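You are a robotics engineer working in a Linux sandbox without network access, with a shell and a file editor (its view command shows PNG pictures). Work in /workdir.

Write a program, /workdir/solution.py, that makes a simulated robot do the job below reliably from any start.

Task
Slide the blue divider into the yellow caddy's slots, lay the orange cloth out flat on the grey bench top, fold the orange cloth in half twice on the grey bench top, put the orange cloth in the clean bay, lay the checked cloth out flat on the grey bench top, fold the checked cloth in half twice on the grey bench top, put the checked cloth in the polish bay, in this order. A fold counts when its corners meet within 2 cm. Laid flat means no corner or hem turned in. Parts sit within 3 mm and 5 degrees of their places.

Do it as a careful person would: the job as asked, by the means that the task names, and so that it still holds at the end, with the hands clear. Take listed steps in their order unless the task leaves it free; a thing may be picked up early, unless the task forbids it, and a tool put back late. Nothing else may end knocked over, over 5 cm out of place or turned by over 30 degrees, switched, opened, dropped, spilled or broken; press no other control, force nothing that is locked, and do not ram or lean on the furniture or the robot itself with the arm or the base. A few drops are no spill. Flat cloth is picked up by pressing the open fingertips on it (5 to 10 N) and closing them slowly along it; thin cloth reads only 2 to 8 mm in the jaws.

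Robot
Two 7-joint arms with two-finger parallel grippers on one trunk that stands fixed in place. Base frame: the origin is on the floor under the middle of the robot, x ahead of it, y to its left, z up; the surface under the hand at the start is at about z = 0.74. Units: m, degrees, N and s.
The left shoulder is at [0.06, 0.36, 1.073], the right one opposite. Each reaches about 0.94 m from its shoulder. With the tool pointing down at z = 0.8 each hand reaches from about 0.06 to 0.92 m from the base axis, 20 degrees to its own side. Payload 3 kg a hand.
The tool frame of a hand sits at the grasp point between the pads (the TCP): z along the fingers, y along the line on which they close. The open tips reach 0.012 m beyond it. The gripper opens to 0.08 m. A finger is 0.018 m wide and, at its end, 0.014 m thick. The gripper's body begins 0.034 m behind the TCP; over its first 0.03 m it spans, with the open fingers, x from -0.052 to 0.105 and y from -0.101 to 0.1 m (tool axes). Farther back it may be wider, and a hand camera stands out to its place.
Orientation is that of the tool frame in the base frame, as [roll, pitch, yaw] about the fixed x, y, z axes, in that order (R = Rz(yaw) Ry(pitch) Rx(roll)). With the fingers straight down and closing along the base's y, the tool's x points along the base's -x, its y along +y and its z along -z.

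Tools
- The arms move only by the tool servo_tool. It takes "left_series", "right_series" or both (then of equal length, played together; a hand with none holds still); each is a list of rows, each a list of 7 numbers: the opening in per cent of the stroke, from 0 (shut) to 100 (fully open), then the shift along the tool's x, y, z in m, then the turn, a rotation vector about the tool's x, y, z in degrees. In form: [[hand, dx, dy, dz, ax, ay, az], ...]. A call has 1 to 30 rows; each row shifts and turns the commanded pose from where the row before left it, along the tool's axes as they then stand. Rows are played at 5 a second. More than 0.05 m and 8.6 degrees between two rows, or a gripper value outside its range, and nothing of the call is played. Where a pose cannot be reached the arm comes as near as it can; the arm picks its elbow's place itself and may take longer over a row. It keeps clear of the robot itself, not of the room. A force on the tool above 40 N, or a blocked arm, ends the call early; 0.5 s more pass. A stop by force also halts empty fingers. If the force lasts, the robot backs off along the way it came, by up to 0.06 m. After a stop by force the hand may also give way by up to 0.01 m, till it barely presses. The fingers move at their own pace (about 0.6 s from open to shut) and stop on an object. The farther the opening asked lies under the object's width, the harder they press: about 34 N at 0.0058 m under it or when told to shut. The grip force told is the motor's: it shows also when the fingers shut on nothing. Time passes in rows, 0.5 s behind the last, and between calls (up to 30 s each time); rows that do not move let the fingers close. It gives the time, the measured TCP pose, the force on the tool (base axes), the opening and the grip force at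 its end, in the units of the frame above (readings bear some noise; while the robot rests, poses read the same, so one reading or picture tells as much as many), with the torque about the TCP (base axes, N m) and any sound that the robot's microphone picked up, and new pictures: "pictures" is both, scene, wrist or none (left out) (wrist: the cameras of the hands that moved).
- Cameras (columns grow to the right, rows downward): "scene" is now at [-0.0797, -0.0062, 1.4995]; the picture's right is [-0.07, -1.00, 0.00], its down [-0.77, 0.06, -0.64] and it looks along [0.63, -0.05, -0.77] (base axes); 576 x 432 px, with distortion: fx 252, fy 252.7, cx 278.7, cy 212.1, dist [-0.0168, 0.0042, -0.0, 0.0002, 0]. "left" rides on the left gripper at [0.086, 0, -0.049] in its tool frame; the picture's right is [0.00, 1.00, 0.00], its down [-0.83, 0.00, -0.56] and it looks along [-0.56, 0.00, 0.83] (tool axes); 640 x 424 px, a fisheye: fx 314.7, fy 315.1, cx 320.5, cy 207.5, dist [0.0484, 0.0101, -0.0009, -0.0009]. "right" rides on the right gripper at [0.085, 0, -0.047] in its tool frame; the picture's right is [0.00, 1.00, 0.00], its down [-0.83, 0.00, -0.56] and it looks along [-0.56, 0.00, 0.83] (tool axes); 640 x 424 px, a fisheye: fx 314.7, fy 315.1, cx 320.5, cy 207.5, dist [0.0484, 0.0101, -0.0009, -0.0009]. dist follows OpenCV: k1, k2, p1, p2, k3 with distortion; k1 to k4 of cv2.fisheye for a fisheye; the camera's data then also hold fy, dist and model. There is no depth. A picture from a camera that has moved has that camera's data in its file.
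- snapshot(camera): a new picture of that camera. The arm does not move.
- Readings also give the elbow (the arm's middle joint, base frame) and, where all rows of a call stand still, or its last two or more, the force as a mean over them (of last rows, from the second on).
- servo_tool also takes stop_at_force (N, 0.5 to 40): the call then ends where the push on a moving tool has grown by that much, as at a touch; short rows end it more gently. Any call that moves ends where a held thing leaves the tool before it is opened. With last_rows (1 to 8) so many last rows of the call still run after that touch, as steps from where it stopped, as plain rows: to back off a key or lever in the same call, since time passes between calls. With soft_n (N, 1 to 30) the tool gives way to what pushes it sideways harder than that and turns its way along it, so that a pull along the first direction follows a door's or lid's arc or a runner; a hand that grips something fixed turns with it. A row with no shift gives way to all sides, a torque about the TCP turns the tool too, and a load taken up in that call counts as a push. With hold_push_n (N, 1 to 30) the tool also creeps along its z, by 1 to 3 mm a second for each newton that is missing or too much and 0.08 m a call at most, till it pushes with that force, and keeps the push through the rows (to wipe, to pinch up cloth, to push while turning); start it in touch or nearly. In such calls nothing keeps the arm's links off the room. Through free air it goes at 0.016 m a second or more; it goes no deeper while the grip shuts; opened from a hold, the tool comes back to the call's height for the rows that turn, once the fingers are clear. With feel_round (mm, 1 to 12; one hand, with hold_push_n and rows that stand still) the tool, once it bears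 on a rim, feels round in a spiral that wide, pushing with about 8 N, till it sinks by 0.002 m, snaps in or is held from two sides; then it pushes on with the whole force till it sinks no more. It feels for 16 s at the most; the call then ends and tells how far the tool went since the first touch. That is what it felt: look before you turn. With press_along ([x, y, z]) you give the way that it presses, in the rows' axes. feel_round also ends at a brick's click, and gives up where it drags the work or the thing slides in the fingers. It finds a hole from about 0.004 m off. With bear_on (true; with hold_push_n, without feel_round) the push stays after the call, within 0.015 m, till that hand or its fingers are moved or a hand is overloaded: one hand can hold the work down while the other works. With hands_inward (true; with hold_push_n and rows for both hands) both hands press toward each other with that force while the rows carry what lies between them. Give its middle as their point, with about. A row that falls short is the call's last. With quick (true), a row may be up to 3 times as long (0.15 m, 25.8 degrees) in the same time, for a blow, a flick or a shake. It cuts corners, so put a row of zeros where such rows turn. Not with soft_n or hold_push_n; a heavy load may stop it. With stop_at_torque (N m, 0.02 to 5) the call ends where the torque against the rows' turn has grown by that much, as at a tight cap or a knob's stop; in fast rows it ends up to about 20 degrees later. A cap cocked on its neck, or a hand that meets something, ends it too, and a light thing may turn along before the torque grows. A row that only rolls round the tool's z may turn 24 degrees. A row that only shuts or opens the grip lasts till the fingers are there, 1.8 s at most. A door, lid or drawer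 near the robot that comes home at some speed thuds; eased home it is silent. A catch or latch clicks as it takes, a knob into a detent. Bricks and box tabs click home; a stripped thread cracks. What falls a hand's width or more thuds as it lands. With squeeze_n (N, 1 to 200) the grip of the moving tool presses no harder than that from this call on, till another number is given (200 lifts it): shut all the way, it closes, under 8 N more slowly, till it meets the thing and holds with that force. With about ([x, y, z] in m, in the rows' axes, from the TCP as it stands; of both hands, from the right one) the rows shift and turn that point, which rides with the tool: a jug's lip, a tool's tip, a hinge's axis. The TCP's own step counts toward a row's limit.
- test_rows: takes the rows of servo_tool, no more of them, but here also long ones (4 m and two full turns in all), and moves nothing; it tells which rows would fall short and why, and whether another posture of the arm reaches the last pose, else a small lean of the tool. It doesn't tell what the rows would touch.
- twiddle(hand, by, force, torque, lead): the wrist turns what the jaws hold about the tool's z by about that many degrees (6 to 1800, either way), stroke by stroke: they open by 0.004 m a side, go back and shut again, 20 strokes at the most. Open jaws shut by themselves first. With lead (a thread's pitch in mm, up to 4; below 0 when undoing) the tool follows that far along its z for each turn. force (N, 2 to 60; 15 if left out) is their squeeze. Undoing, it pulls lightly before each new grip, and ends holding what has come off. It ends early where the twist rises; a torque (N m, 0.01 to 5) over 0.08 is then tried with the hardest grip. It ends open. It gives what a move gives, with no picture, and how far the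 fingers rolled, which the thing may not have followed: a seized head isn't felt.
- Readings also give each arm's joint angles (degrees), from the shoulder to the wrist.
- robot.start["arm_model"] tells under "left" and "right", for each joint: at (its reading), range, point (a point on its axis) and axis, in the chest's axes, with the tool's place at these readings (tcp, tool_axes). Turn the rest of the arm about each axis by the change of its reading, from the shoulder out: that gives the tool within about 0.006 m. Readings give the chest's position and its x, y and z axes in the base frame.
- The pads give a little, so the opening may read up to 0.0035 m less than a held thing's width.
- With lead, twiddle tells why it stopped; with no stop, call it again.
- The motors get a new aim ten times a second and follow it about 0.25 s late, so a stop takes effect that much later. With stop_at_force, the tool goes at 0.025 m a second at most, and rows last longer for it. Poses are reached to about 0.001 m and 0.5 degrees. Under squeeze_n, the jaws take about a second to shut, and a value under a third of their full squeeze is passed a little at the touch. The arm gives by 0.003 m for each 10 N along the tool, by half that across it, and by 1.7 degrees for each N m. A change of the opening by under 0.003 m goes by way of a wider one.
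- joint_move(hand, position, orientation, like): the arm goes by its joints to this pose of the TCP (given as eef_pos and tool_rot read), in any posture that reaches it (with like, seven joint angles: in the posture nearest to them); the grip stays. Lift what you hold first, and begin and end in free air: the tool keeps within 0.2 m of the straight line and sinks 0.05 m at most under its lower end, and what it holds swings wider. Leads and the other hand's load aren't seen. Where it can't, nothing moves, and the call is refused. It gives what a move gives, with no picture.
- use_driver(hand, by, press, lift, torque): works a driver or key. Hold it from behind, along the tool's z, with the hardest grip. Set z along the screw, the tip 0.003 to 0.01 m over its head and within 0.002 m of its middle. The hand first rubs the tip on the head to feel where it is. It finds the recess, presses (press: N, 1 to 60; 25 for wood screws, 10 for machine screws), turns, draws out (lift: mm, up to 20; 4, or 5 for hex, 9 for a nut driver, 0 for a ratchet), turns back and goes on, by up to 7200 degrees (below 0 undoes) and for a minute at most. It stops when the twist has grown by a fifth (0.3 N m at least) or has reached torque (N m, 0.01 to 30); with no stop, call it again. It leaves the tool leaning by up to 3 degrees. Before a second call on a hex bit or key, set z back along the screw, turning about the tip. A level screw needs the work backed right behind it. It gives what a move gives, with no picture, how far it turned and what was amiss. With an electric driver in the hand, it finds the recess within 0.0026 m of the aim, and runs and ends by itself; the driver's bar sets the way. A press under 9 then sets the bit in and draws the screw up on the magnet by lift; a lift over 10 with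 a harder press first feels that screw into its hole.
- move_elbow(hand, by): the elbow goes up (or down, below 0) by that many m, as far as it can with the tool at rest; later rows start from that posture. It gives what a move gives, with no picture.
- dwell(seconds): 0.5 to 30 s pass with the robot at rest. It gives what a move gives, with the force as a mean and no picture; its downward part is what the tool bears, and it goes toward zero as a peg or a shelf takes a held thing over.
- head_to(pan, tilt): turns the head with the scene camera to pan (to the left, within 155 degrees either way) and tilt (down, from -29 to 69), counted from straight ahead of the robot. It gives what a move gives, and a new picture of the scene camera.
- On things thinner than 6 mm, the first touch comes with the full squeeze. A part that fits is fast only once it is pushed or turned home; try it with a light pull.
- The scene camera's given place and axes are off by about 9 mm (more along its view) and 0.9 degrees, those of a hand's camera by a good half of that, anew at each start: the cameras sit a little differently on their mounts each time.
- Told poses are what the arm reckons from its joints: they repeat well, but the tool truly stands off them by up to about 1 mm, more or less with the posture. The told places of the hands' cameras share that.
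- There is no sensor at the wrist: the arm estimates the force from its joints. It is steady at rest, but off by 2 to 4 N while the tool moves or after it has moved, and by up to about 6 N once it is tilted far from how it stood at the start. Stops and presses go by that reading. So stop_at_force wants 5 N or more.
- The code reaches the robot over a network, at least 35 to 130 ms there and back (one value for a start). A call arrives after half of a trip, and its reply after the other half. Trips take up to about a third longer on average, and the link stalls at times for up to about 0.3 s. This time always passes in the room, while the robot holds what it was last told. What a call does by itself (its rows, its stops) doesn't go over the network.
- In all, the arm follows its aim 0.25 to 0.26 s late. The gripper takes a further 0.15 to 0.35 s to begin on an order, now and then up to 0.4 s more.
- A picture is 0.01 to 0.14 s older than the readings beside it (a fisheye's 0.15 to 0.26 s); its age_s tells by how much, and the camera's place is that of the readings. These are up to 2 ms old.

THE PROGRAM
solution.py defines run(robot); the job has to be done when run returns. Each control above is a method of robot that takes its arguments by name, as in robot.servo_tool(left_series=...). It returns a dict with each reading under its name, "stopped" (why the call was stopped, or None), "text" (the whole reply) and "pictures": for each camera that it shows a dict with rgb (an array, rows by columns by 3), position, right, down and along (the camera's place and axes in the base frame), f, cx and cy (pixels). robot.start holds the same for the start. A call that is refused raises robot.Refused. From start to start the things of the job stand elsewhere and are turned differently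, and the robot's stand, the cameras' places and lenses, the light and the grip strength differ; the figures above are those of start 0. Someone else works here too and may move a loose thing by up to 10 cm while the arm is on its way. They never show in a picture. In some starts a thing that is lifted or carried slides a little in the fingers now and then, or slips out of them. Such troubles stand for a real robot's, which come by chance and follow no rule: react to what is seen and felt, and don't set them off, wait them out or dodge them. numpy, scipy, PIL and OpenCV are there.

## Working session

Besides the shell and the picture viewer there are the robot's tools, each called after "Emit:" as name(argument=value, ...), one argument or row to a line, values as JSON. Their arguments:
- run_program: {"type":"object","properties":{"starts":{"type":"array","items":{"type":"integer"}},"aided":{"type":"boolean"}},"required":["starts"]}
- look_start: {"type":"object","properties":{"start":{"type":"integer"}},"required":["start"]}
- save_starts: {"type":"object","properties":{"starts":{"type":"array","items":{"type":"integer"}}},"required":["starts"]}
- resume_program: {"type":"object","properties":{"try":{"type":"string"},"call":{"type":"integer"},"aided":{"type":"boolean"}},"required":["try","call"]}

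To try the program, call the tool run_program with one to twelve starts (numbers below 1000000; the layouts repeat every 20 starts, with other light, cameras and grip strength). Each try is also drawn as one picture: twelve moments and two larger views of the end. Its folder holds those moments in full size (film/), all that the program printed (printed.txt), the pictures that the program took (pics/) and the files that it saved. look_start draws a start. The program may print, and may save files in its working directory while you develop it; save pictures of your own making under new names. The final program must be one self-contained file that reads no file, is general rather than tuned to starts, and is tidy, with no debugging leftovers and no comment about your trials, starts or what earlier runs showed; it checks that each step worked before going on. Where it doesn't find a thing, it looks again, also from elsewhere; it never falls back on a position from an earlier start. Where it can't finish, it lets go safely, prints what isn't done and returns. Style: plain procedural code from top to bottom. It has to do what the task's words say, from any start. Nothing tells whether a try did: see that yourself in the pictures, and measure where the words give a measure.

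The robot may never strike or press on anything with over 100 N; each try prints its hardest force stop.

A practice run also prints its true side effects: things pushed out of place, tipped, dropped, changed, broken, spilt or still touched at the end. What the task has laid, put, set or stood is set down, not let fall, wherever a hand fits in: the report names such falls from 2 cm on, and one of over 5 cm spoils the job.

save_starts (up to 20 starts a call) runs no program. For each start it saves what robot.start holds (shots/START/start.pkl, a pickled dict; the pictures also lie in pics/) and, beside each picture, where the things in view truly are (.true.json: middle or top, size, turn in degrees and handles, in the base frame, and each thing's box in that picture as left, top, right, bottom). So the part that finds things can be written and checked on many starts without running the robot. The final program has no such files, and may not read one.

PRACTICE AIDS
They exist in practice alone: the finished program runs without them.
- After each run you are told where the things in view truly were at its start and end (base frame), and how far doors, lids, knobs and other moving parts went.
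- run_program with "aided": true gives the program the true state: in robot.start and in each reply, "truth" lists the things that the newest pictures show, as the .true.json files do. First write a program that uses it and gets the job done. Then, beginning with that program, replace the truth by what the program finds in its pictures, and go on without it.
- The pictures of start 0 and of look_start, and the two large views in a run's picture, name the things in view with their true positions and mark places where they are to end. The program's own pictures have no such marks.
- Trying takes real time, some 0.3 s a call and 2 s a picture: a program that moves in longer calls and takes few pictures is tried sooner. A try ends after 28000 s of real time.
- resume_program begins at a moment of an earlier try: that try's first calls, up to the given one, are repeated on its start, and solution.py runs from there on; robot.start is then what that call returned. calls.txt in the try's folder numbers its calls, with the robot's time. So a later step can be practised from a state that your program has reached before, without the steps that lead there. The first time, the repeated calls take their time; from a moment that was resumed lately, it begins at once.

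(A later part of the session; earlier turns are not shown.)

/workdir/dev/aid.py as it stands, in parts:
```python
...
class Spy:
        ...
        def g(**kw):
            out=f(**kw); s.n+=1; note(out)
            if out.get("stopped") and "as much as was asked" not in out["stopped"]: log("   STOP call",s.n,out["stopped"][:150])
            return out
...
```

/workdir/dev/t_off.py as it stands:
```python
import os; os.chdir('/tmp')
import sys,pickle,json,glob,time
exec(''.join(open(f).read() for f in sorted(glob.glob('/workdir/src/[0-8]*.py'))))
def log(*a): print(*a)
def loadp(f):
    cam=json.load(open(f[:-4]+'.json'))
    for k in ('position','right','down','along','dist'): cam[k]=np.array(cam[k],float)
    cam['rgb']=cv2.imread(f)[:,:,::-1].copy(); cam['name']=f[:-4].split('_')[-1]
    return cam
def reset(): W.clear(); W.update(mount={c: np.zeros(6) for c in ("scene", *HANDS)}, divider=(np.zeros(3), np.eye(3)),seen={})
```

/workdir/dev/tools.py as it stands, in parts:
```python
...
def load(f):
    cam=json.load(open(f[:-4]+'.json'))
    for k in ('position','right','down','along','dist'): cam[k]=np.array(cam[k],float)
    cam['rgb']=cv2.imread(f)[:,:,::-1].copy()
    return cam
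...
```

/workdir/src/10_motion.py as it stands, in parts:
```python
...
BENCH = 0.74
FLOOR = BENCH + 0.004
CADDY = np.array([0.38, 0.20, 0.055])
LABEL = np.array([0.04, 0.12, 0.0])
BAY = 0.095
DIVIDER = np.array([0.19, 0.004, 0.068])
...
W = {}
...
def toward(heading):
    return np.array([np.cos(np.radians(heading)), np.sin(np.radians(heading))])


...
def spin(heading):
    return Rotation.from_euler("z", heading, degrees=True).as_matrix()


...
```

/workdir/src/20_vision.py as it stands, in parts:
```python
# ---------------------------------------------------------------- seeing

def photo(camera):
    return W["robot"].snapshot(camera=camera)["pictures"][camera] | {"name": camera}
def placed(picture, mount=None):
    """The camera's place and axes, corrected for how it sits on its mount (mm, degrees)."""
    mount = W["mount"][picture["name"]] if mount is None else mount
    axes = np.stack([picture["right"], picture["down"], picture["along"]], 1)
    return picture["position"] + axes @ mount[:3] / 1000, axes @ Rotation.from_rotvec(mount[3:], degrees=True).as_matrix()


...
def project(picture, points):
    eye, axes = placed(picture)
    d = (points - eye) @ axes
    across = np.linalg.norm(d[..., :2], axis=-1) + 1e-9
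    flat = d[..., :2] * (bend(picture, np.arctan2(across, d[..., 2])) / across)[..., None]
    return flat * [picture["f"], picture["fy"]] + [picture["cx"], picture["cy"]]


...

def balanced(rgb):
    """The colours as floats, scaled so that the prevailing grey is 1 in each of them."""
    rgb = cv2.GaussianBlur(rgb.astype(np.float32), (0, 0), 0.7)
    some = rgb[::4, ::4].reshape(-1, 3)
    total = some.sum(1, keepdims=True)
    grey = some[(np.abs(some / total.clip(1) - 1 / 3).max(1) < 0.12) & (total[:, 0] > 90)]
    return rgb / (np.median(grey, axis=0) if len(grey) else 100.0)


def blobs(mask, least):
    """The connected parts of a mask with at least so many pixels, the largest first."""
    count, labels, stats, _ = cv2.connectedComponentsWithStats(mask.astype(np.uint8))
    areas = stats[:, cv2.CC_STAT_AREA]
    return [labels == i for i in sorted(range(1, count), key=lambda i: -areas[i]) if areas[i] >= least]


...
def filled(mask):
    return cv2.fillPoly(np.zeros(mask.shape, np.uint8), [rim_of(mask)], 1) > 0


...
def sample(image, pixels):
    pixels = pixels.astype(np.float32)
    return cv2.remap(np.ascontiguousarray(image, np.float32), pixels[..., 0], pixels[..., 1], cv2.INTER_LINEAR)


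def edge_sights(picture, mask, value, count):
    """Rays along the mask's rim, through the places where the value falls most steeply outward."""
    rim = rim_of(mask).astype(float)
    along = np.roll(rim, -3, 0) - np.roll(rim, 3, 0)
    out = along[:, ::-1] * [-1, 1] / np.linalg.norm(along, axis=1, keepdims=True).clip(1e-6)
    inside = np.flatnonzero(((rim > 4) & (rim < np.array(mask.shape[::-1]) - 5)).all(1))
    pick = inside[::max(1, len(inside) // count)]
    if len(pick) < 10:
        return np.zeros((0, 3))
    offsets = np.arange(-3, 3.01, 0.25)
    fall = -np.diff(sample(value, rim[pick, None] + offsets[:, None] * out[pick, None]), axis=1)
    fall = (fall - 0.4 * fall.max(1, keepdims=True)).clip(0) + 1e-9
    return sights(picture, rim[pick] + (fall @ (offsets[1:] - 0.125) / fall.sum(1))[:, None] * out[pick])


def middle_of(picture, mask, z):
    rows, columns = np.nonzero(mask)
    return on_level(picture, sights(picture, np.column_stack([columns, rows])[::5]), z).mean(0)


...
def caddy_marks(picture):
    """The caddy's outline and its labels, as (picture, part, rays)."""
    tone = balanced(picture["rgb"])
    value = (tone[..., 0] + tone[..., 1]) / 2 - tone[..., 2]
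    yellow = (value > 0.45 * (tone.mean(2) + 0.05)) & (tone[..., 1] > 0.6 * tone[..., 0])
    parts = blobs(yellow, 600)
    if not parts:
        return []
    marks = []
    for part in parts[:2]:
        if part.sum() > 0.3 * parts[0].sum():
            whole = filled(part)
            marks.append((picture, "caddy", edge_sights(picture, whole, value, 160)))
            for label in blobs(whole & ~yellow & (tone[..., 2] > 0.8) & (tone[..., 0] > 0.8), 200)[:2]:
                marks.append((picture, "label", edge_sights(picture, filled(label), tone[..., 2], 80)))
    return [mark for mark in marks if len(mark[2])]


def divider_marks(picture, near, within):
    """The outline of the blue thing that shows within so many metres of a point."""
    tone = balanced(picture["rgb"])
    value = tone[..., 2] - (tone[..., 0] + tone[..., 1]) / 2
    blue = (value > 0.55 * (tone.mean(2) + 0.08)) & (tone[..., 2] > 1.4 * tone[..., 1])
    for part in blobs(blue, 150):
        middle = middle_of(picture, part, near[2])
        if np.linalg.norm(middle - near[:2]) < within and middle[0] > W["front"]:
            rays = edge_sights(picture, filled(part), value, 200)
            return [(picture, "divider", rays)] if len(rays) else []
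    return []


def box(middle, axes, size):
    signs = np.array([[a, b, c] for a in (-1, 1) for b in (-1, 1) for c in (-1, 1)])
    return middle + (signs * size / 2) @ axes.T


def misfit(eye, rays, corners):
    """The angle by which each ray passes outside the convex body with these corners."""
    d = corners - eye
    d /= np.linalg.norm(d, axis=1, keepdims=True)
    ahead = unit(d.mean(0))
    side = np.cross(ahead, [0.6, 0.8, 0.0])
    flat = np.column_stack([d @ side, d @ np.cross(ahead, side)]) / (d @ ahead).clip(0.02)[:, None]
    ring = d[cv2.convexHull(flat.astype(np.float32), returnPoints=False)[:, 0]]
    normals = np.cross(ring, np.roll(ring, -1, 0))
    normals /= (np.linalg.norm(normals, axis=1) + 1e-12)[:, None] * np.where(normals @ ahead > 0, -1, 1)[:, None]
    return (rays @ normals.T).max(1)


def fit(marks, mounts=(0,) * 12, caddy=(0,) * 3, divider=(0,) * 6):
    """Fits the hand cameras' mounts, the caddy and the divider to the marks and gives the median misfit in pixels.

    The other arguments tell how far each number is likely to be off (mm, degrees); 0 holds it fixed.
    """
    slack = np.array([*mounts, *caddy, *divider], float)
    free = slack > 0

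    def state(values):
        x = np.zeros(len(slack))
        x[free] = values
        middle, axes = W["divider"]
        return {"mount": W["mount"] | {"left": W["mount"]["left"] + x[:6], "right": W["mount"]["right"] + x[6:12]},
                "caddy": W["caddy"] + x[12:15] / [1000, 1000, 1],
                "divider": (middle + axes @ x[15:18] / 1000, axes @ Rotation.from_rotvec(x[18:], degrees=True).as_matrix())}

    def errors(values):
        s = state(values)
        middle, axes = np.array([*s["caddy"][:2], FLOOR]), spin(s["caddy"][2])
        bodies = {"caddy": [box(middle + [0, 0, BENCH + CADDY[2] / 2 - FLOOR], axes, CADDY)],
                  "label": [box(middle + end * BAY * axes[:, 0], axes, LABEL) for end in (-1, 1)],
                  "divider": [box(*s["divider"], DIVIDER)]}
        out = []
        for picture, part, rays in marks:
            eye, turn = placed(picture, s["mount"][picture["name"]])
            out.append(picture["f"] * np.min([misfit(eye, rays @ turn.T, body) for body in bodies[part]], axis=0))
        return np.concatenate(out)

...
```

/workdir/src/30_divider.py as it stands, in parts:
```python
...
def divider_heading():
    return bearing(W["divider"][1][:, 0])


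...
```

View /workdir/view/m.png

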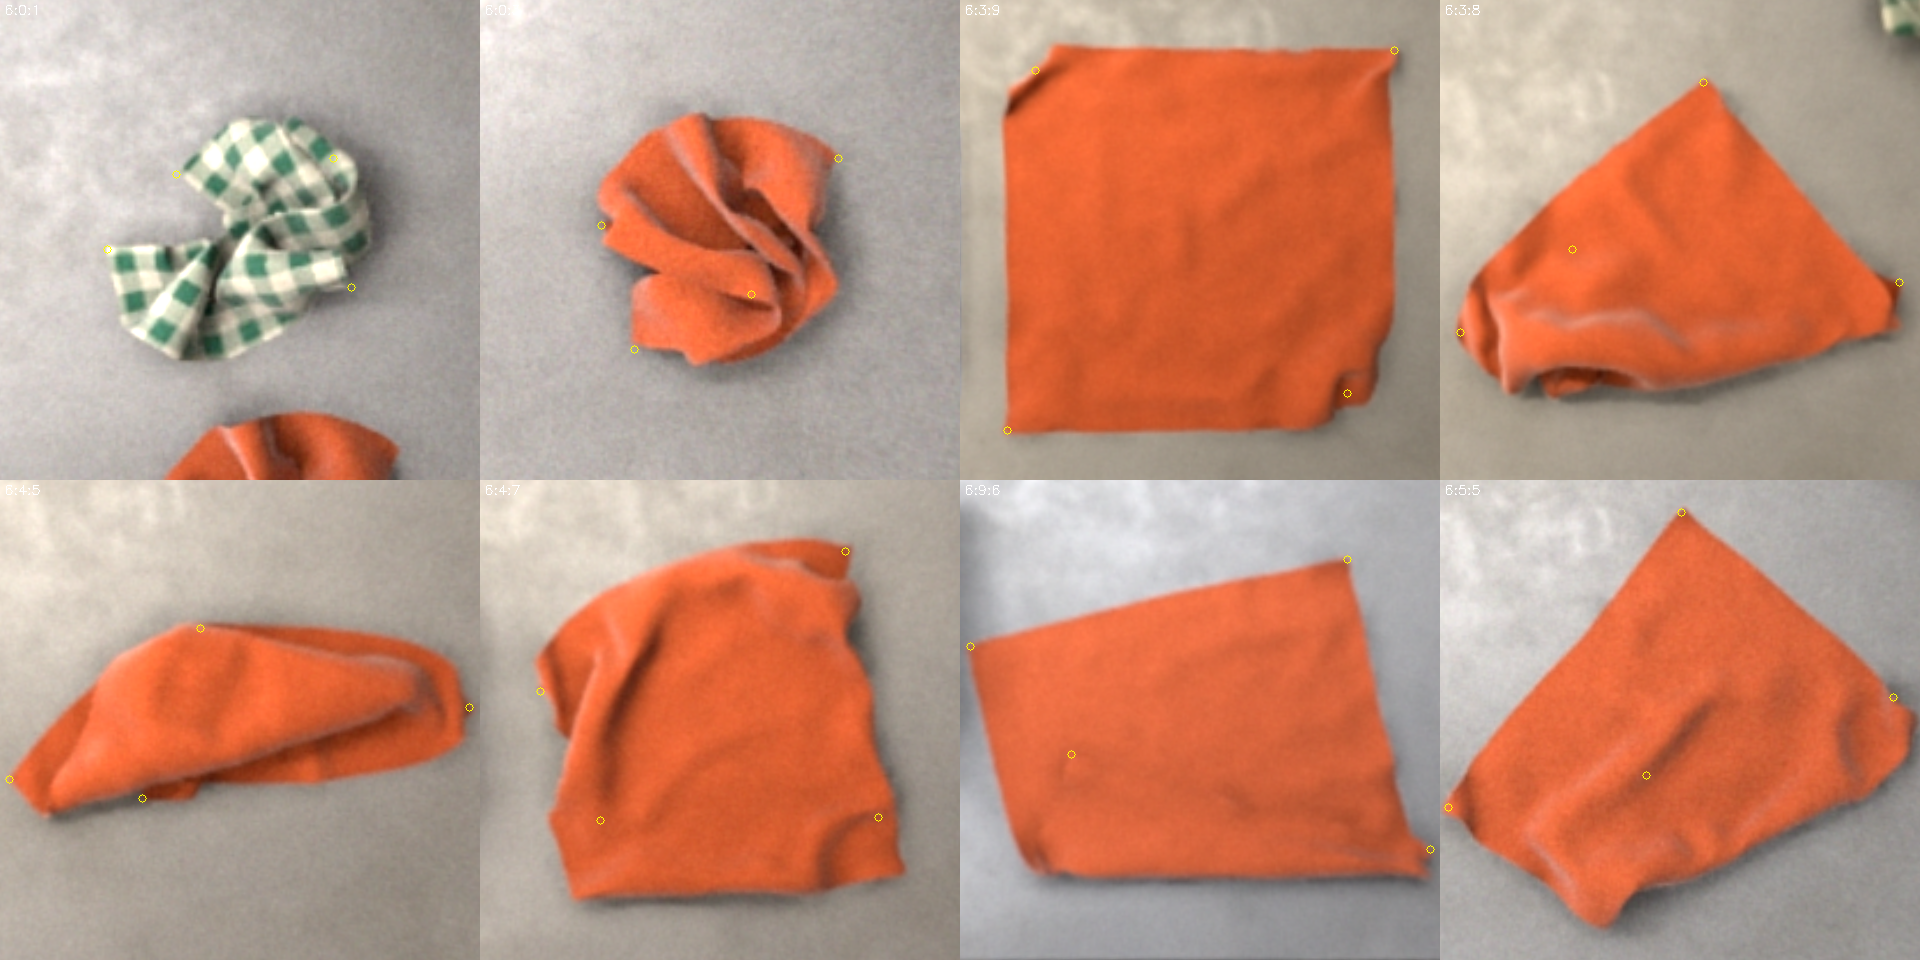

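```bash
cd /workdir && cat > dev/t_geo.py <<'E'
exec(open('/workdir/dev/t_off.py').read())
def truth(n): return {"centre":None}
data=[]
for s in range(0,12,2):
    reset()
    d='/workdir/runs/006_start%d/pics/'%s
    tr={t['name']:t for t in json.load(open(glob.glob('/workdir/shots/%d/pics/*scene*.true.json'%s)[0]))['things']}
    W['caddy']=np.array([*tr['yellow wiper caddy']['centre'][:2],0.])
    pics=[loadp(f) for f in sorted(glob.glob(d+'*_[lr]*.png'))[2:9]]
    marks=[m for p in pics for m in caddy_marks(p)]
    fit(marks, mounts=(6, 6, 6, 0.6, 0.6, 0.6) * 2, caddy=(50, 50, 20))
    data.append((marks,np.array([*tr['yellow wiper caddy']['centre'][:2],0.]),np.r_[W['mount']['left'],W['mount']['right']]))
def shell(g):
    L,Wd,H,r,b,bz=g[:6]/1000
    pts=[]
    for z,i in ((0,b),(bz,0),(H,0)):
        for a in (0,45,90):
            p=np.array([L/2-r,Wd/2-r])+(r-i)*toward(a)
            pts+=[[p[0]*u,p[1]*v,z] for u in (-1,1) for v in (-1,1)]
    return np.array(pts)
def res1(g,k,m):
    marks,c,_=data[k]; mid=np.array([c[0]+m[12]/1000,c[1]+m[13]/1000,BENCH])
    bodies={'caddy':[mid+shell(g)],'label':[box(mid+[e*g[6]/1000,0,g[7]/1000],np.eye(3),np.array([g[8],g[9],0])/1000) for e in (-1,1)]}
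    out=[]
    for p,part,rays in marks:
        eye,turn=placed(p,m[:6] if p['name']=='left' else m[6:12])
        out.append(p['f']*np.min([misfit(eye,rays@turn.T,b) for b in bodies[part]],axis=0)-g[10 if part=='caddy' else 11])
    e=np.concatenate(out); return np.r_[np.sign(e)*0.5*np.sqrt(np.log1p((e/0.5)**2)),m/np.array([6,6,6,.6,.6,.6]*2+[.5,.5])]
g0=np.array([380,200,55,9,3,5,95,4,40,120,0,0.])
x0=np.r_[g0,np.concatenate([np.r_[d[2],0,0] for d in data])]
def F(x): return np.concatenate([res1(x[:12],k,x[12+14*k:26+14*k]) for k in range(len(data))])
def J(x):
    cols=[]; base=[res1(x[:12],k,x[12+14*k:26+14*k]) for k in range(len(data))]; off=np.cumsum([0]+[len(b) for b in base]); M=np.zeros((off[-1],len(x)))
    for k in range(len(data)):
        for j in list(range(12))+list(range(12+14*k,26+14*k)):
            y=x.copy(); y[j]+=0.01; M[off[k]:off[k+1],j]=(res1(y[:12],k,y[12+14*k:26+14*k])-base[k])/0.01
    return M
r=least_squares(F,x0,J,max_nfev=25)
np.set_printoptions(suppress=True,linewidth=200)
print(np.round(r.x[:12],2),np.median(np.abs(r.fun)));print(np.round(r.x[12:].reshape(-1,14),1))
E
time OMP_NUM_THREADS=1 python3 dev/t_geo.py; grep -ho 'sides \[[0-9, ]*\]' runs/006_start*/log.txt | grep -o '[0-9]\+' | sort -n | tail -12 | tr '\n' ' '
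```

```text
[379.52 199.73  54.17   9.25   3.99  23.73  94.98   4.12  39.9  119.71  -0.15   0.24] 0.14134969384793744
[[  4.5   1.   -0.    0.3   0.3  -0.3  -1.5   3.2 -15.9   0.6   0.1   0.    0.4  -0.1]
 [ -0.1  -1.    3.   -0.9  -0.   -0.2   3.6   0.5   0.8  -0.2   0.1   0.5   0.1   0.9]
 [  3.3  -1.1   4.7   0.3  -0.6   0.1   1.5   0.8   3.2   0.3  -0.6   0.1   0.7   0.1]
 [  0.5   3.2  -1.9  -0.5  -0.2   0.1   3.8   7.5   9.7   0.4  -0.6  -0.2  -0.8   1.3]
 [  2.9  -3.1   8.5   0.2  -0.3  -0.2  -4.6   5.   -2.1  -0.7  -0.1   0.2   0.7   0. ]
 [  2.5   2.3   3.1   0.1   0.4  -0.4   3.   -1.    4.5  -0.1  -0.4   0.4  -0.6  -0.7]]
265 265 265 266 266 267 267 267 269 270 273 274 
real	0m17.686s
user	0m17.444s
sys	0m0.248s
```

```bash
cd /workdir && python3 - <<'E'
s=open('src/20_vision.py').read()
s=s.replace('''def misfit(eye, rays, corners):''','''def caddy_shell():
    """Points that span the caddy's outside, about the middle of its foot: its corners and its foot are rounded."""
    return np.array([[*((CADDY[:2] / 2 - 0.009 + (0.009 - inset) * toward(angle)) * [a, b]), z]
                     for z, inset in ((0, 0.004), (0.023, 0), (CADDY[2], 0)) for angle in (0, 45, 90) for a in (-1, 1) for b in (-1, 1)])


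def misfit(eye, rays, corners):''')
s=s.replace('''"caddy": [box(middle + [0, 0, BENCH + CADDY[2] / 2 - FLOOR], axes, CADDY)],''','''"caddy": [middle + [0, 0, BENCH - FLOOR] + shell @ axes.T],''')
s=s.replace('''    free = slack > 0
''','''    free, shell = slack > 0, caddy_shell()
''')
open('src/20_vision.py','w').write(s)
s=open('src/10_motion.py').read()
s=s.replace('CADDY = np.array([0.38, 0.20, 0.055])','CADDY = np.array([0.3793, 0.1995, 0.054])').replace('LABEL = np.array([0.04, 0.12, 0.0])','LABEL = np.array([0.0402, 0.12, 0.0])')
open('src/10_motion.py','w').write(s)
E
cat > dev/t_held.py <<'E'
exec(open('/workdir/dev/t_off.py').read())
import re
np.set_printoptions(suppress=True,linewidth=200)
def truth(n): return {"centre":None}
for s in range(int(sys.argv[1]),12,2):
    if s==10: continue
    reset(); W['front']=0.2
    d='/workdir/runs/006_start%d/pics/'%s
    tr={t['name']:t for t in json.load(open(glob.glob('/workdir/shots/%d/pics/*scene*.true.json'%s)[0]))['things']}
    ct=np.array(tr['yellow wiper caddy']['centre'][:2]); W['caddy']=np.array([*ct,0.])
    fs=sorted(glob.glob(d+'*_[lr]*.png'))
    pics=[loadp(f) for f in fs[2:9]]
    marks=[m for p in pics for m in caddy_marks(p)]
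    e=fit(marks, mounts=(6, 6, 6, 0.6, 0.6, 0.6) * 2, caddy=(50, 50, 20))
    # divider on its rest, from the survey's views
    dt=tr['blue divider']; W['divider']=(np.array(dt['centre'])+[0.005,0.002,0],spin(dt['yaw']+90))
    dm=[m for p in pics[::2] for m in divider_marks(p,W['divider'][0],0.15)]
    e2=fit(dm,divider=(30,30,1,1,1,20)); rest=np.round(1000*(W['divider'][0]-dt['centre']),1)
    k=[i for i in range(9,len(fs)) if 'right' in fs[i]][0]
    line=[l for l in open(d+'../log.txt') if l.startswith('held')][0]
    t=np.array(eval(re.search(r'\(\[(.*?)\]',line).group(1)))
    pictures=[loadp(fs[k-1]),loadp(fs[k])]
    c0=np.round(1000*(W['caddy'][:2]-ct),1)
    W['divider']=(np.array([*W['caddy'][:2],0.85]),spin(-90))
    cm=[m for p in pictures for m in caddy_marks(p) if p['name']=='right' or m[1]=='label']
    fit([m for m in cm if m[0]['name']=='left'],caddy=(50,50,20))
    dm=[m for p in pictures for m in divider_marks(p,W['divider'][0],0.15)]
    fit([m for m in cm if m[0]['name']=='right'],mounts=(0,)*6+(2,2,2,.3,.3,.3))
    fit([m for m in dm if m[0]['name']=='right'],divider=(20,0,20,0,20,0))
    e3=fit(cm+dm,mounts=(1,1,1,.15,.15,.15,2,2,2,.3,.3,.3),caddy=(5,5,2),divider=(20,.2,20,.2,20,.2))
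    print(s,'survey %.2f'%e,c0,'rest %.2f'%e2,rest,'held %.2f'%e3,'rel err',np.round(1000*((W['divider'][0]-[*W['caddy'][:2],0])-(t-[*ct,0])),1),'yaw',np.round([W['caddy'][2],divider_heading()+90],2))
E
(OMP_NUM_THREADS=1 python3 dev/t_held.py 0 & OMP_NUM_THREADS=1 python3 dev/t_held.py 1; wait)
```

```text
0 survey 0.15 [ 0.4 -0. ] rest 0.20 [ 0.2  0.4 -0.8] held 0.44 rel err [ 0.5 -1.2  1.1] yaw [-0.07  0.13]
2 survey 0.18 [0.1 0.9] rest 0.30 [ 1.5  1.2 -1.1] held 0.30 rel err [ 0.7 -1.3 -1.1] yaw [-0.52 -0.03]
4 survey 0.18 [0.7 0.1] rest 0.41 [ 0.3  1.1 -1.3] held 0.35 rel err [ 0.9 -0.7 -1. ] yaw [-0.06  0.09]
6 survey 0.19 [-0.7  1.3] rest 0.45 [-1.6  3.1 -0.7] held 0.27 rel err [ 0.7 -1.2 -0.6] yaw [-0.    0.36]
8 survey 0.23 [0.7 0. ] rest 0.80 [-2.   3.2 -1.2] held 0.68 rel err [-0.5 -1.2  0.2] yaw [-0.    0.11]
1 survey 0.21 [ 0.4 -0.2] rest 0.20 [-0.1  0.4 -1.5] held 0.41 rel err [ 0.4 -1.5  0.3] yaw [-0.04  0.14]
3 survey 0.15 [-0.3  0.6] rest 0.20 [ 0.2  1.7 -1.2] held 0.32 rel err [ 1.5 -0.7 -0.4] yaw [-0.32  0.07]
5 survey 0.15 [ 0.2 -0. ] rest 0.20 [ 0.3  1.2 -0.8] held 0.54 rel err [ 1.3 -1.7  0.8] yaw [-0.03  0.14]
7 survey 0.14 [-0.4  0. ] rest 0.36 [-0.5  1.3 -0.8] held 0.32 rel err [ 1.7 -1.  -0.7] yaw [-0.    0.25]
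9 survey 0.18 [-0.3  1.2] rest 0.23 [-0.3  1.9 -0.7] held 0.44 rel err [ 1.5 -1.4 -0. ] yaw [-0.34  0.06]
11 survey 0.18 [0.2 0.4] rest 0.32 [ 1.6  0.9 -0.5] held 0.45 rel err [ 0.  -1.6  0.3] yaw [ 0.03 -0.17]
```

```bash
cd /workdir && cat >> dev/t_held.py <<'E'
    if len(sys.argv)>2 and s==int(sys.argv[2]):
        out=[]
        for p in pictures:
            Z=3; im=cv2.resize(np.clip(p['rgb'][:,:,::-1]*1.4,0,255).astype(np.uint8),None,fx=Z,fy=Z,interpolation=cv2.INTER_CUBIC)
            eye,turn=placed(p); mid=np.array([*W['caddy'][:2],FLOOR]); ax=spin(W['caddy'][2])
            B={"caddy":[mid+[0,0,BENCH-FLOOR]+caddy_shell()@ax.T],"label":[box(mid+e*BAY*ax[:,0],ax,LABEL) for e in (-1,1)],"divider":[box(*W['divider'],DIVIDER)]}
            for q,part,rays in cm+dm:
                if q is not p: continue
                e=p['f']*np.min([misfit(eye,rays@turn.T,b) for b in B[part]],axis=0)
                for u,v in zip(project(p,eye+rays@turn.T),e):
                    c=(0,255,0) if abs(v)<0.3 else ((0,0,255) if v>1 else (0,160,255) if v>0 else (255,0,255) if v<-1 else (255,255,0))
                    cv2.circle(im,tuple(int(w) for w in u*Z+1),3,c,-1)
            out.append(im[:,300:1650] if p['name']=='left' else im[:,600:1650])
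        cv2.imwrite('/workdir/view/m.png',cv2.resize(np.hstack(out),None,fx=.7,fy=.7,interpolation=cv2.INTER_AREA)); break
E
OMP_NUM_THREADS=1 python3 dev/t_held.py 2 2
```

```text
2 survey 0.18 [0.1 0.9] rest 0.30 [ 1.5  1.2 -1.1] held 0.30 rel err [ 0.7 -1.3 -1.1] yaw [-0.52 -0.03]
```

View /workdir/view/m.png

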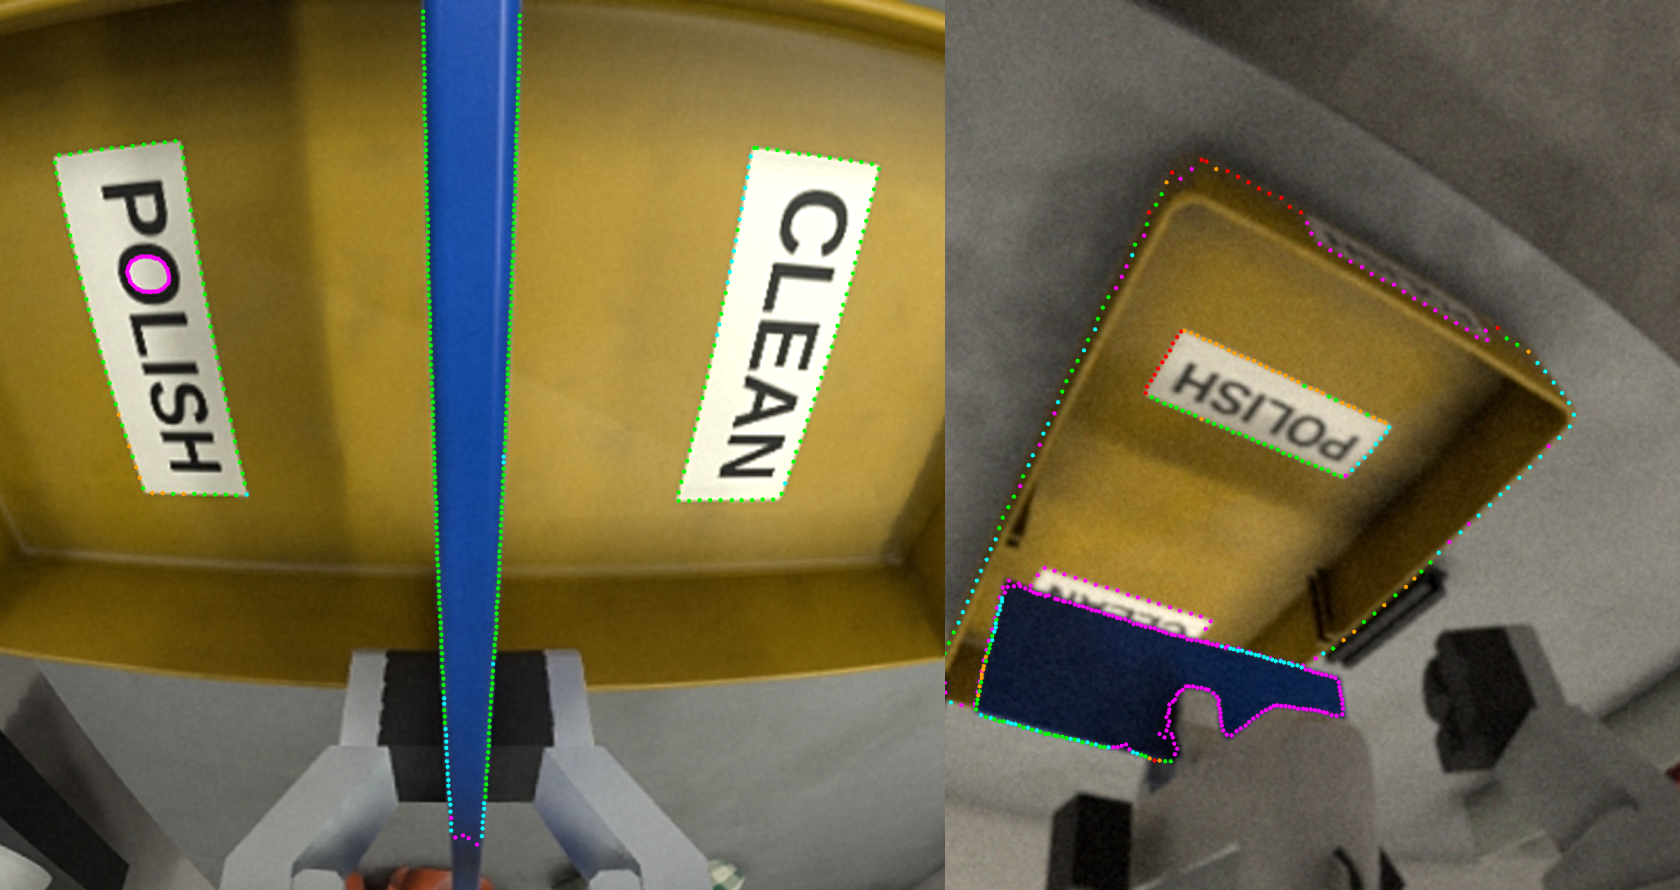

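```bash
cd /workdir && python3 - <<'E'
s=open('src/20_vision.py').read()
s=s.replace('''def balanced(rgb):
    """The colours as floats, scaled so that the prevailing grey is 1 in each of them."""
    rgb = cv2.GaussianBlur(rgb.astype(np.float32), (0, 0), 0.7)
    some = rgb[::4, ::4].reshape(-1, 3)
    total = some.sum(1, keepdims=True)
    grey = some[(np.abs(some / total.clip(1) - 1 / 3).max(1) < 0.12) & (total[:, 0] > 90)]
    return rgb / (np.median(grey, axis=0) if len(grey) else 100.0)
''','''def balanced(rgb, gamma=1.0):
    """The colours as floats, scaled so that the prevailing grey is 1 in each of them. Gamma 2.2 gives the light itself."""
    some = rgb[::4, ::4].reshape(-1, 3).astype(np.float32)
    total = some.sum(1, keepdims=True)
    grey = some[(np.abs(some / total.clip(1) - 1 / 3).max(1) < 0.12) & (total[:, 0] > 90)]
    return cv2.GaussianBlur((rgb / (np.median(grey, axis=0) if len(grey) else np.float32(100))) ** gamma, (0, 0), 0.7)
''')
s=s.replace('''def edge_sights(picture, mask, value, count):
    """Rays along the mask's rim, through the places where the value falls most steeply outward."""''','''def edge_sights(picture, mask, light, count):
    """Rays along the mask's rim, through the places where the light changes most steeply."""''')
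s=s.replace('''    fall = -np.diff(sample(value, rim[pick, None] + offsets[:, None] * out[pick, None]), axis=1)
''','''    across = sample(light, rim[pick, None] + offsets[:, None] * out[pick, None])
    fall = (np.diff(across, axis=1) * (across[:, -1:] - across[:, :1])).sum(2)
''')
s=s.replace('''    tone = balanced(picture["rgb"])
    value = (tone[..., 0] + tone[..., 1]) / 2 - tone[..., 2]
''','''    tone, light = balanced(picture["rgb"]), balanced(picture["rgb"], GAMMA)
    value = (tone[..., 0] + tone[..., 1]) / 2 - tone[..., 2]
''')
s=s.replace('''edge_sights(picture, whole, value, 160)))
            for label in blobs(whole & ~yellow & (tone[..., 2] > 0.8) & (tone[..., 0] > 0.8), 200)[:2]:
                marks.append((picture, "label", edge_sights(picture, filled(label), tone[..., 2], 80)))''','''edge_sights(picture, whole, light - light.mean(2, keepdims=True), 160)))
            labels = blobs(whole & ~yellow & (tone[..., 2] > 0.8) & (tone[..., 0] > 0.8), 200)
            for label in labels[:2]:
                if label.sum() > 0.2 * labels[0].sum():
                    marks.append((picture, "label", edge_sights(picture, filled(label), light, 80)))''')
s=s.replace('''edge_sights(picture, filled(part), value, 200)''','''edge_sights(picture, filled(part), balanced(picture["rgb"], GAMMA), 200)''')
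s=s.replace('# ---------------------------------------------------------------- seeing\n','# ---------------------------------------------------------------- seeing\nimport os; GAMMA=float(os.environ.get("G",2.2))\n')
open('src/20_vision.py','w').write(s)
E
(G=2.2 OMP_NUM_THREADS=1 python3 dev/t_geo.py | head -1 & G=1.0 OMP_NUM_THREADS=1 python3 dev/t_geo.py | head -1 | sed 's/^/G1 /'; wait); (OMP_NUM_THREADS=1 python3 dev/t_held.py 0 & OMP_NUM_THREADS=1 python3 dev/t_held.py 1; wait)
```

```text
G1 [379.48 199.68  54.17   9.27   4.1   24.05  95.     4.1   39.77 119.67  -0.11   0.26] 0.14089229099255343
[377.94 198.13  54.7    7.14   4.02  41.57  95.02   4.63  40.1  119.94   0.59  -0.09] 0.15310777822285696
0 survey 0.20 [ 0.5 -0.1] rest 0.66 [-0.7  0.8 -2.9] held 0.49 rel err [-0.2 -2.7  1.8] yaw [ 0.1  -0.07]
2 survey 0.20 [0.2 0.8] rest 0.71 [ 1.  -0.3 -1.7] held 0.33 rel err [ 0.9 -3.  -0.5] yaw [-0.41  0.03]
4 survey 0.20 [ 1. -0.] rest 0.82 [ 0.2 -0.2 -1.8] held 0.36 rel err [ 1.  -2.3 -1. ] yaw [0.06 0.16]
6 survey 0.20 [-0.6  1.3] rest 0.66 [-2.5  1.5  0.2] held 0.33 rel err [ 0.6 -2.6 -0.5] yaw [0.08 0.4 ]
8 survey 0.18 [ 0.9 -0.1] rest 0.60 [-3.3 -0.7 -1.2] held 0.55 rel err [-0.5 -3.4  0.4] yaw [0.08 0.27]
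1 survey 0.20 [ 0.6 -0.3] rest 0.57 [-0.8 -0.9 -1.8] held 0.35 rel err [ 0.5 -3.   0.6] yaw [0.06 0.23]
3 survey 0.19 [-0.1  0.6] rest 0.37 [-1.  -0.4 -0.7] held 0.35 rel err [ 1.5 -1.8 -0.3] yaw [-0.23  0.14]
5 survey 0.21 [ 0.4 -0.1] rest 0.66 [-0.6 -0.3 -1.5] held 0.60 rel err [ 1.1 -3.3  1.2] yaw [0.1  0.26]
7 survey 0.19 [-0.3 -0.1] rest 0.54 [-1.4 -0.4 -0.8] held 0.34 rel err [ 1.7 -1.  -1. ] yaw [0.05 0.32]
9 survey 0.20 [-0.2  1.1] rest 0.94 [-0.5  0.7 -1.4] held 0.31 rel err [ 1.6 -2.8  0.5] yaw [-0.34  0.13]
11 survey 0.21 [0.4 0.4] rest 0.85 [ 0.7  0.  -1.1] held 0.43 rel err [ 0.6 -2.4 -0.4] yaw [ 0.22 -0.09]
```

```bash
cd /workdir && python3 - <<'E'
s=open('src/20_vision.py').read()
s=s.replace('import os; GAMMA=float(os.environ.get("G",2.2))\n','')
s=s.replace('def balanced(rgb, gamma=1.0):','def balanced(rgb):').replace(' Gamma 2.2 gives the light itself.','').replace('(rgb / (np.median(grey, axis=0) if len(grey) else np.float32(100))) ** gamma','rgb / (np.median(grey, axis=0) if len(grey) else np.float32(100))')
s=s.replace('tone, light = balanced(picture["rgb"]), balanced(picture["rgb"], GAMMA)','tone = balanced(picture["rgb"])').replace('light - light.mean(2, keepdims=True)','tone - tone.mean(2, keepdims=True)').replace('filled(label), light,','filled(label), tone,').replace('balanced(picture["rgb"], GAMMA)','tone')
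s=s.replace('def edge_sights(picture, mask, light, count)','def edge_sights(picture, mask, tone, count)').replace('where the light changes','where the tone changes').replace('sample(light, rim','sample(tone, rim')
open('src/20_vision.py','w').write(s)
E
cat > dev/t_div.py <<'E'
exec(open('/workdir/dev/t_off.py').read())
np.set_printoptions(suppress=True,linewidth=200)
def truth(n): return {"centre":None}
for s in range(int(sys.argv[1]),12,2):
    reset(); W['front']=0.2
    d='/workdir/runs/006_start%d/pics/'%s
    tr={t['name']:t for t in json.load(open(glob.glob('/workdir/shots/%d/pics/*scene*.true.json'%s)[0]))['things']}
    ct=np.array(tr['yellow wiper caddy']['centre'][:2]); W['caddy']=np.array([*ct,0.])
    fs=sorted(glob.glob(d+'*_[lr]*.png'))
    pics=[loadp(f) for f in fs[2:9]]
    fit([m for p in pics for m in caddy_marks(p)], mounts=(6, 6, 6, 0.6, 0.6, 0.6) * 2, caddy=(50, 50, 20))
    dt=tr['blue divider']; c=np.array(dt['centre'])
    dm=[m for p in pics[::2] for m in divider_marks(p,c,0.15)]
    def F(x):
        B=box(c+x[:3]/1000,spin(dt['yaw']+90+x[3]),x[4:7]/1000)
        e=np.concatenate([p['f']*misfit(placed(p)[0],r@placed(p)[1].T,B) for p,_,r in dm])
        return np.sign(e)*np.sqrt(np.log1p(e**2))
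    r=least_squares(F,[0,0,0,0,190,4,68.],diff_step=None,x_scale=1.0)
    print(s,len(dm),np.round(r.x,1),np.round(np.median(np.abs(r.fun)),2))
E
(OMP_NUM_THREADS=1 python3 dev/t_div.py 0 & OMP_NUM_THREADS=1 python3 dev/t_div.py 1; wait);(OMP_NUM_THREADS=1 python3 dev/t_held.py 0 & OMP_NUM_THREADS=1 python3 dev/t_held.py 1; wait)
```

```text
1 4 [ -0.5  -0.3  -4.1   0.2 191.7  -0.   64.8] 0.56
3 3 [ -0.5  -0.7  -0.7   0.2 189.6   0.   66.6] 0.27
5 3 [  0.   -0.5  -0.2  -0.2 190.2  -0.   65.2] 0.52
7 4 [ -1.   -0.2  -2.2  -0.3 190.6  -0.   62. ] 0.45
9 4 [ -2.    2.6  -6.5   0.2 193.8   0.   66.7] 0.5
11 3 [  0.8  -0.   -2.2  -0.1 190.1  -0.   64.3] 0.61
0 4 [  0.2   0.7  -5.   -0.3 191.3   2.8  61.1] 0.39
2 4 [  0.5  -0.6  -1.    0.1 189.7   0.4  64.4] 0.62
4 4 [  0.2   0.3   1.8  -0.5 190.1   4.4  47.4] 0.7
6 4 [ -1.   -1.8   7.9  -0.4 186.2   1.6  50.3] 0.49
8 4 [-10.8   5.8  -9.7  -0.1 205.    1.8  49.9] 0.49
10 4 [  0.4  -0.5  -3.1  -0.3 189.7   3.7  59.9] 0.32
0 survey 0.13 [ 0.4 -0. ] rest 0.64 [-0.1  0.3 -2.9] held 0.37 rel err [ 0.  -0.8  0.7] yaw [-0.03  0.01]
2 survey 0.17 [0.1 0.9] rest 0.61 [ 1.9 -0.8 -0.9] held 0.28 rel err [ 0.6 -1.2 -1. ] yaw [-0.51 -0.06]
4 survey 0.16 [0.7 0.1] rest 0.61 [ 0.1 -0.8 -1. ] held 0.32 rel err [ 0.7 -0.5 -1.2] yaw [-0.04  0.06]
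6 survey 0.18 [-0.7  1.3] rest 0.60 [-2.8  1.1  0.4] held 0.28 rel err [ 0.6 -1.  -0.7] yaw [0.01 0.33]
8 survey 0.20 [0.7 0. ] rest 0.69 [-2.3 -1.  -0.7] held 0.40 rel err [-0.1 -0.8 -0.2] yaw [-0.02  0.09]
1 survey 0.19 [ 0.4 -0.2] rest 0.44 [-0.8 -1.4 -1.7] held 0.33 rel err [ 0.4 -1.5 -0. ] yaw [-0.03  0.13]
3 survey 0.14 [-0.3  0.6] rest 0.35 [-1.2 -0.3 -0.8] held 0.28 rel err [ 1.3 -0.4 -0.6] yaw [-0.31  0.04]
5 survey 0.15 [ 0.2 -0. ] rest 0.54 [-0.8 -0.4 -1.2] held 0.30 rel err [ 0.7 -0.9  0.2] yaw [-0.13  0.07]
7 survey 0.14 [-0.4  0. ] rest 0.37 [-1.6 -0.7 -0.7] held 0.26 rel err [ 1.6 -0.8 -1. ] yaw [-0.    0.24]
9 survey 0.17 [-0.3  1.2] rest 0.60 [-0.5  0.6 -1.7] held 0.41 rel err [ 1.3 -1.1 -0.3] yaw [-0.32  0.02]
11 survey 0.18 [0.2 0.4] rest 0.57 [ 1.4 -0.6 -1. ] held 0.42 rel err [ 0.3 -1.3 -0.4] yaw [ 0.02 -0.11]
```

```bash
cd /workdir && cat > dev/t_div2.py <<'E'
exec(open('/workdir/dev/t_off.py').read())
def truth(n): return {"centre":None}
out=[]
for s in (8,6):
    reset(); W['front']=0.2
    d='/workdir/runs/006_start%d/pics/'%s
    tr={t['name']:t for t in json.load(open(glob.glob('/workdir/shots/%d/pics/*scene*.true.json'%s)[0]))['things']}
    ct=np.array(tr['yellow wiper caddy']['centre'][:2]); W['caddy']=np.array([*ct,0.])
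    fs=sorted(glob.glob(d+'*_[lr]*.png'))
    pics=[loadp(f) for f in fs[2:9]]
    fit([m for p in pics for m in caddy_marks(p)], mounts=(6, 6, 6, 0.6, 0.6, 0.6) * 2, caddy=(50, 50, 20))
    dt=tr['blue divider']; c=np.array(dt['centre']); B=box(c,spin(dt['yaw']+90),DIVIDER)
    for p in (pics[0],pics[2],pics[6]):
        Z=3; im=cv2.resize(np.clip(p['rgb'][:,:,::-1]*1.4,0,255).astype(np.uint8),None,fx=Z,fy=Z,interpolation=cv2.INTER_CUBIC)
        for q in project(p,B): cv2.circle(im,tuple(int(v) for v in q*Z+1),2,(0,255,255),-1)
        for _,_,r in divider_marks(p,c,0.15):
            for q in project(p,placed(p)[0]+r@placed(p)[1].T)[::2]: cv2.circle(im,tuple(int(v) for v in q*Z+1),1,(0,0,255),-1)
        q=project(p,B)*Z; lo=np.maximum(q.min(0)-20,0).astype(int); hi=(q.max(0)+20).astype(int); cr=im[lo[1]:hi[1],lo[0]:hi[0]]
        if cr.shape[0]>cr.shape[1]: cr=cv2.rotate(cr,0)
        o=np.zeros((260,620,3),np.uint8); cr=cr[:260,:620]; o[:cr.shape[0],:cr.shape[1]]=cr; out.append(o)
cv2.imwrite('/workdir/view/m.png',np.vstack([np.hstack(out[:3]),np.hstack(out[3:])]))
E
OMP_NUM_THREADS=1 python3 dev/t_div2.py
```

```text
(no output)
```

View /workdir/view/m.png

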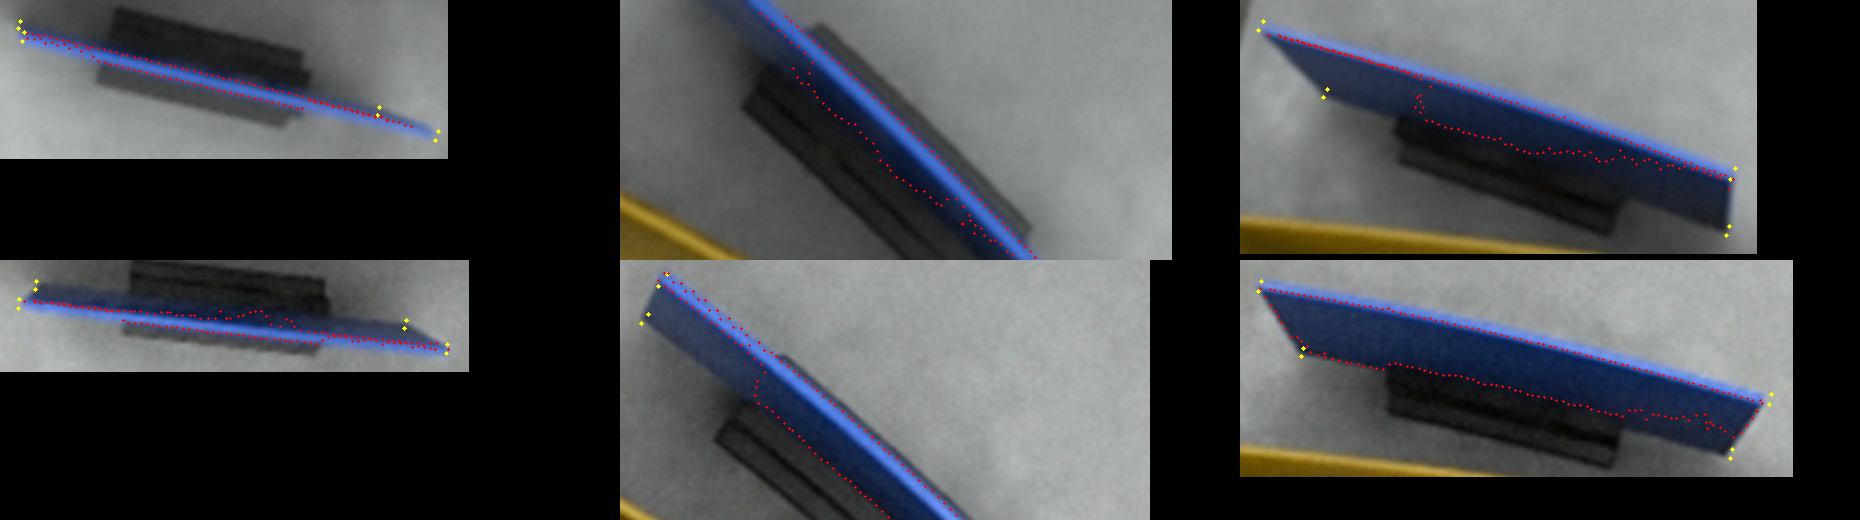

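```bash
cd /workdir && python3 - <<'E'
s=open('src/20_vision.py').read()
s=s.replace('''    value = tone[..., 2] - (tone[..., 0] + tone[..., 1]) / 2
    blue = (value > 0.55 * (tone.mean(2) + 0.08)) & (tone[..., 2] > 1.4 * tone[..., 1])
    for part in blobs(blue, 150):
        middle = middle_of(picture, part, near[2])
        if np.linalg.norm(middle - near[:2]) < within and middle[0] > W["front"]:
            rays = edge_sights(picture, filled(part), tone, 200)
''','''    blueness = (tone[..., 2] - tone[..., :2].max(2)) / (tone.mean(2) + 0.1)
    for part in blobs(blueness > 0.17, 150):
        middle = middle_of(picture, part, near[2])
        if np.linalg.norm(middle - near[:2]) < within and middle[0] > W["front"] and np.percentile(blueness[part], 90) > 0.35:
            rays = edge_sights(picture, filled(part), tone - tone.mean(2, keepdims=True), 200)
''')
open('src/20_vision.py','w').write(s)
E
(OMP_NUM_THREADS=1 python3 dev/t_div.py 0 & OMP_NUM_THREADS=1 python3 dev/t_div.py 1; wait);(OMP_NUM_THREADS=1 python3 dev/t_held.py 0 & OMP_NUM_THREADS=1 python3 dev/t_held.py 1; wait)
```

```text
1 4 [  0.4  -0.2  -0.7   0.4 189.6   3.1  65.8] 0.23
3 4 [  0.2   1.2  -0.6   0.3 189.2   3.3  65.9] 0.18
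5 3 [  0.4   0.4   1.1  -0.  188.8   3.1  65.3] 0.19
7 4 [ -0.1   0.2  -1.3  -0.  189.5   3.   66.9] 0.24
9 4 [ -0.4   1.6  -0.2   0.2 190.5   2.3  67.9] 0.24
11 3 [  1.   -0.4   4.5   0.2 187.7   3.9  58.8] 0.26
0 4 [ -0.3  -0.4   0.4  -0.3 187.9   3.8  65.8] 0.19
2 4 [  1.    0.9  -0.3   0.4 189.    3.5  65.6] 0.27
4 4 [  1.9   0.1   4.5   0.3 186.9   4.9  56.5] 0.25
6 4 [ -1.1   0.9   3.7  -0.2 188.2   4.   57.8] 0.3
8 4 [  0.1   0.9   1.2   0.2 189.9   2.7  61.8] 0.28
10 4 [ -0.   -0.8   0.1  -0.4 187.9   4.3  64.6] 0.13
0 survey 0.13 [ 0.4 -0. ] rest 0.21 [ 0.5  0.  -0.3] held 0.26 rel err [ 0.4 -1.4  1.1] yaw [-0.08  0.14]
2 survey 0.17 [0.1 0.9] rest 0.23 [ 1.4  1.  -1. ] held 0.28 rel err [ 0.7 -1.7 -0.6] yaw [-0.51 -0.04]
4 survey 0.16 [0.7 0.1] rest 0.25 [ 0.6  0.8 -1. ] held 0.28 rel err [ 0.9 -1.1 -0.6] yaw [-0.06  0.1 ]
6 survey 0.18 [-0.7  1.3] rest 0.31 [-1.3  1.6 -1.3] held 0.23 rel err [ 0.6 -1.3 -0.4] yaw [-0.    0.36]
8 survey 0.20 [0.7 0. ] rest 0.33 [ 0.   1.3 -1. ] held 0.49 rel err [-0.4 -2.4  0.5] yaw [0.02 0.2 ]
1 survey 0.19 [ 0.4 -0.2] rest 0.24 [ 0.1 -0.1 -1.3] held 0.31 rel err [ 0.6 -2.2  0.6] yaw [-0.05  0.17]
3 survey 0.14 [-0.3  0.6] rest 0.18 [ 0.1  1.4 -1.4] held 0.27 rel err [ 1.4 -1.  -0.1] yaw [-0.32  0.06]
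5 survey 0.15 [ 0.2 -0. ] rest 0.22 [ 0.2  0.8 -0.6] held 0.34 rel err [ 1.  -1.3  0.7] yaw [-0.12  0.12]
7 survey 0.14 [-0.4  0. ] rest 0.24 [-0.3  0.2 -1.4] held 0.25 rel err [ 1.6 -1.2 -0.5] yaw [-0.01  0.25]
9 survey 0.17 [-0.3  1.2] rest 0.24 [-0.3  1.7 -0.7] held 0.33 rel err [ 1.4 -1.8  0.3] yaw [-0.37  0.05]
11 survey 0.18 [0.2 0.4] rest 0.31 [ 1.4  0.5 -0.6] held 0.30 rel err [ 0.2 -1.7  0.2] yaw [ 0.07 -0.22]
```

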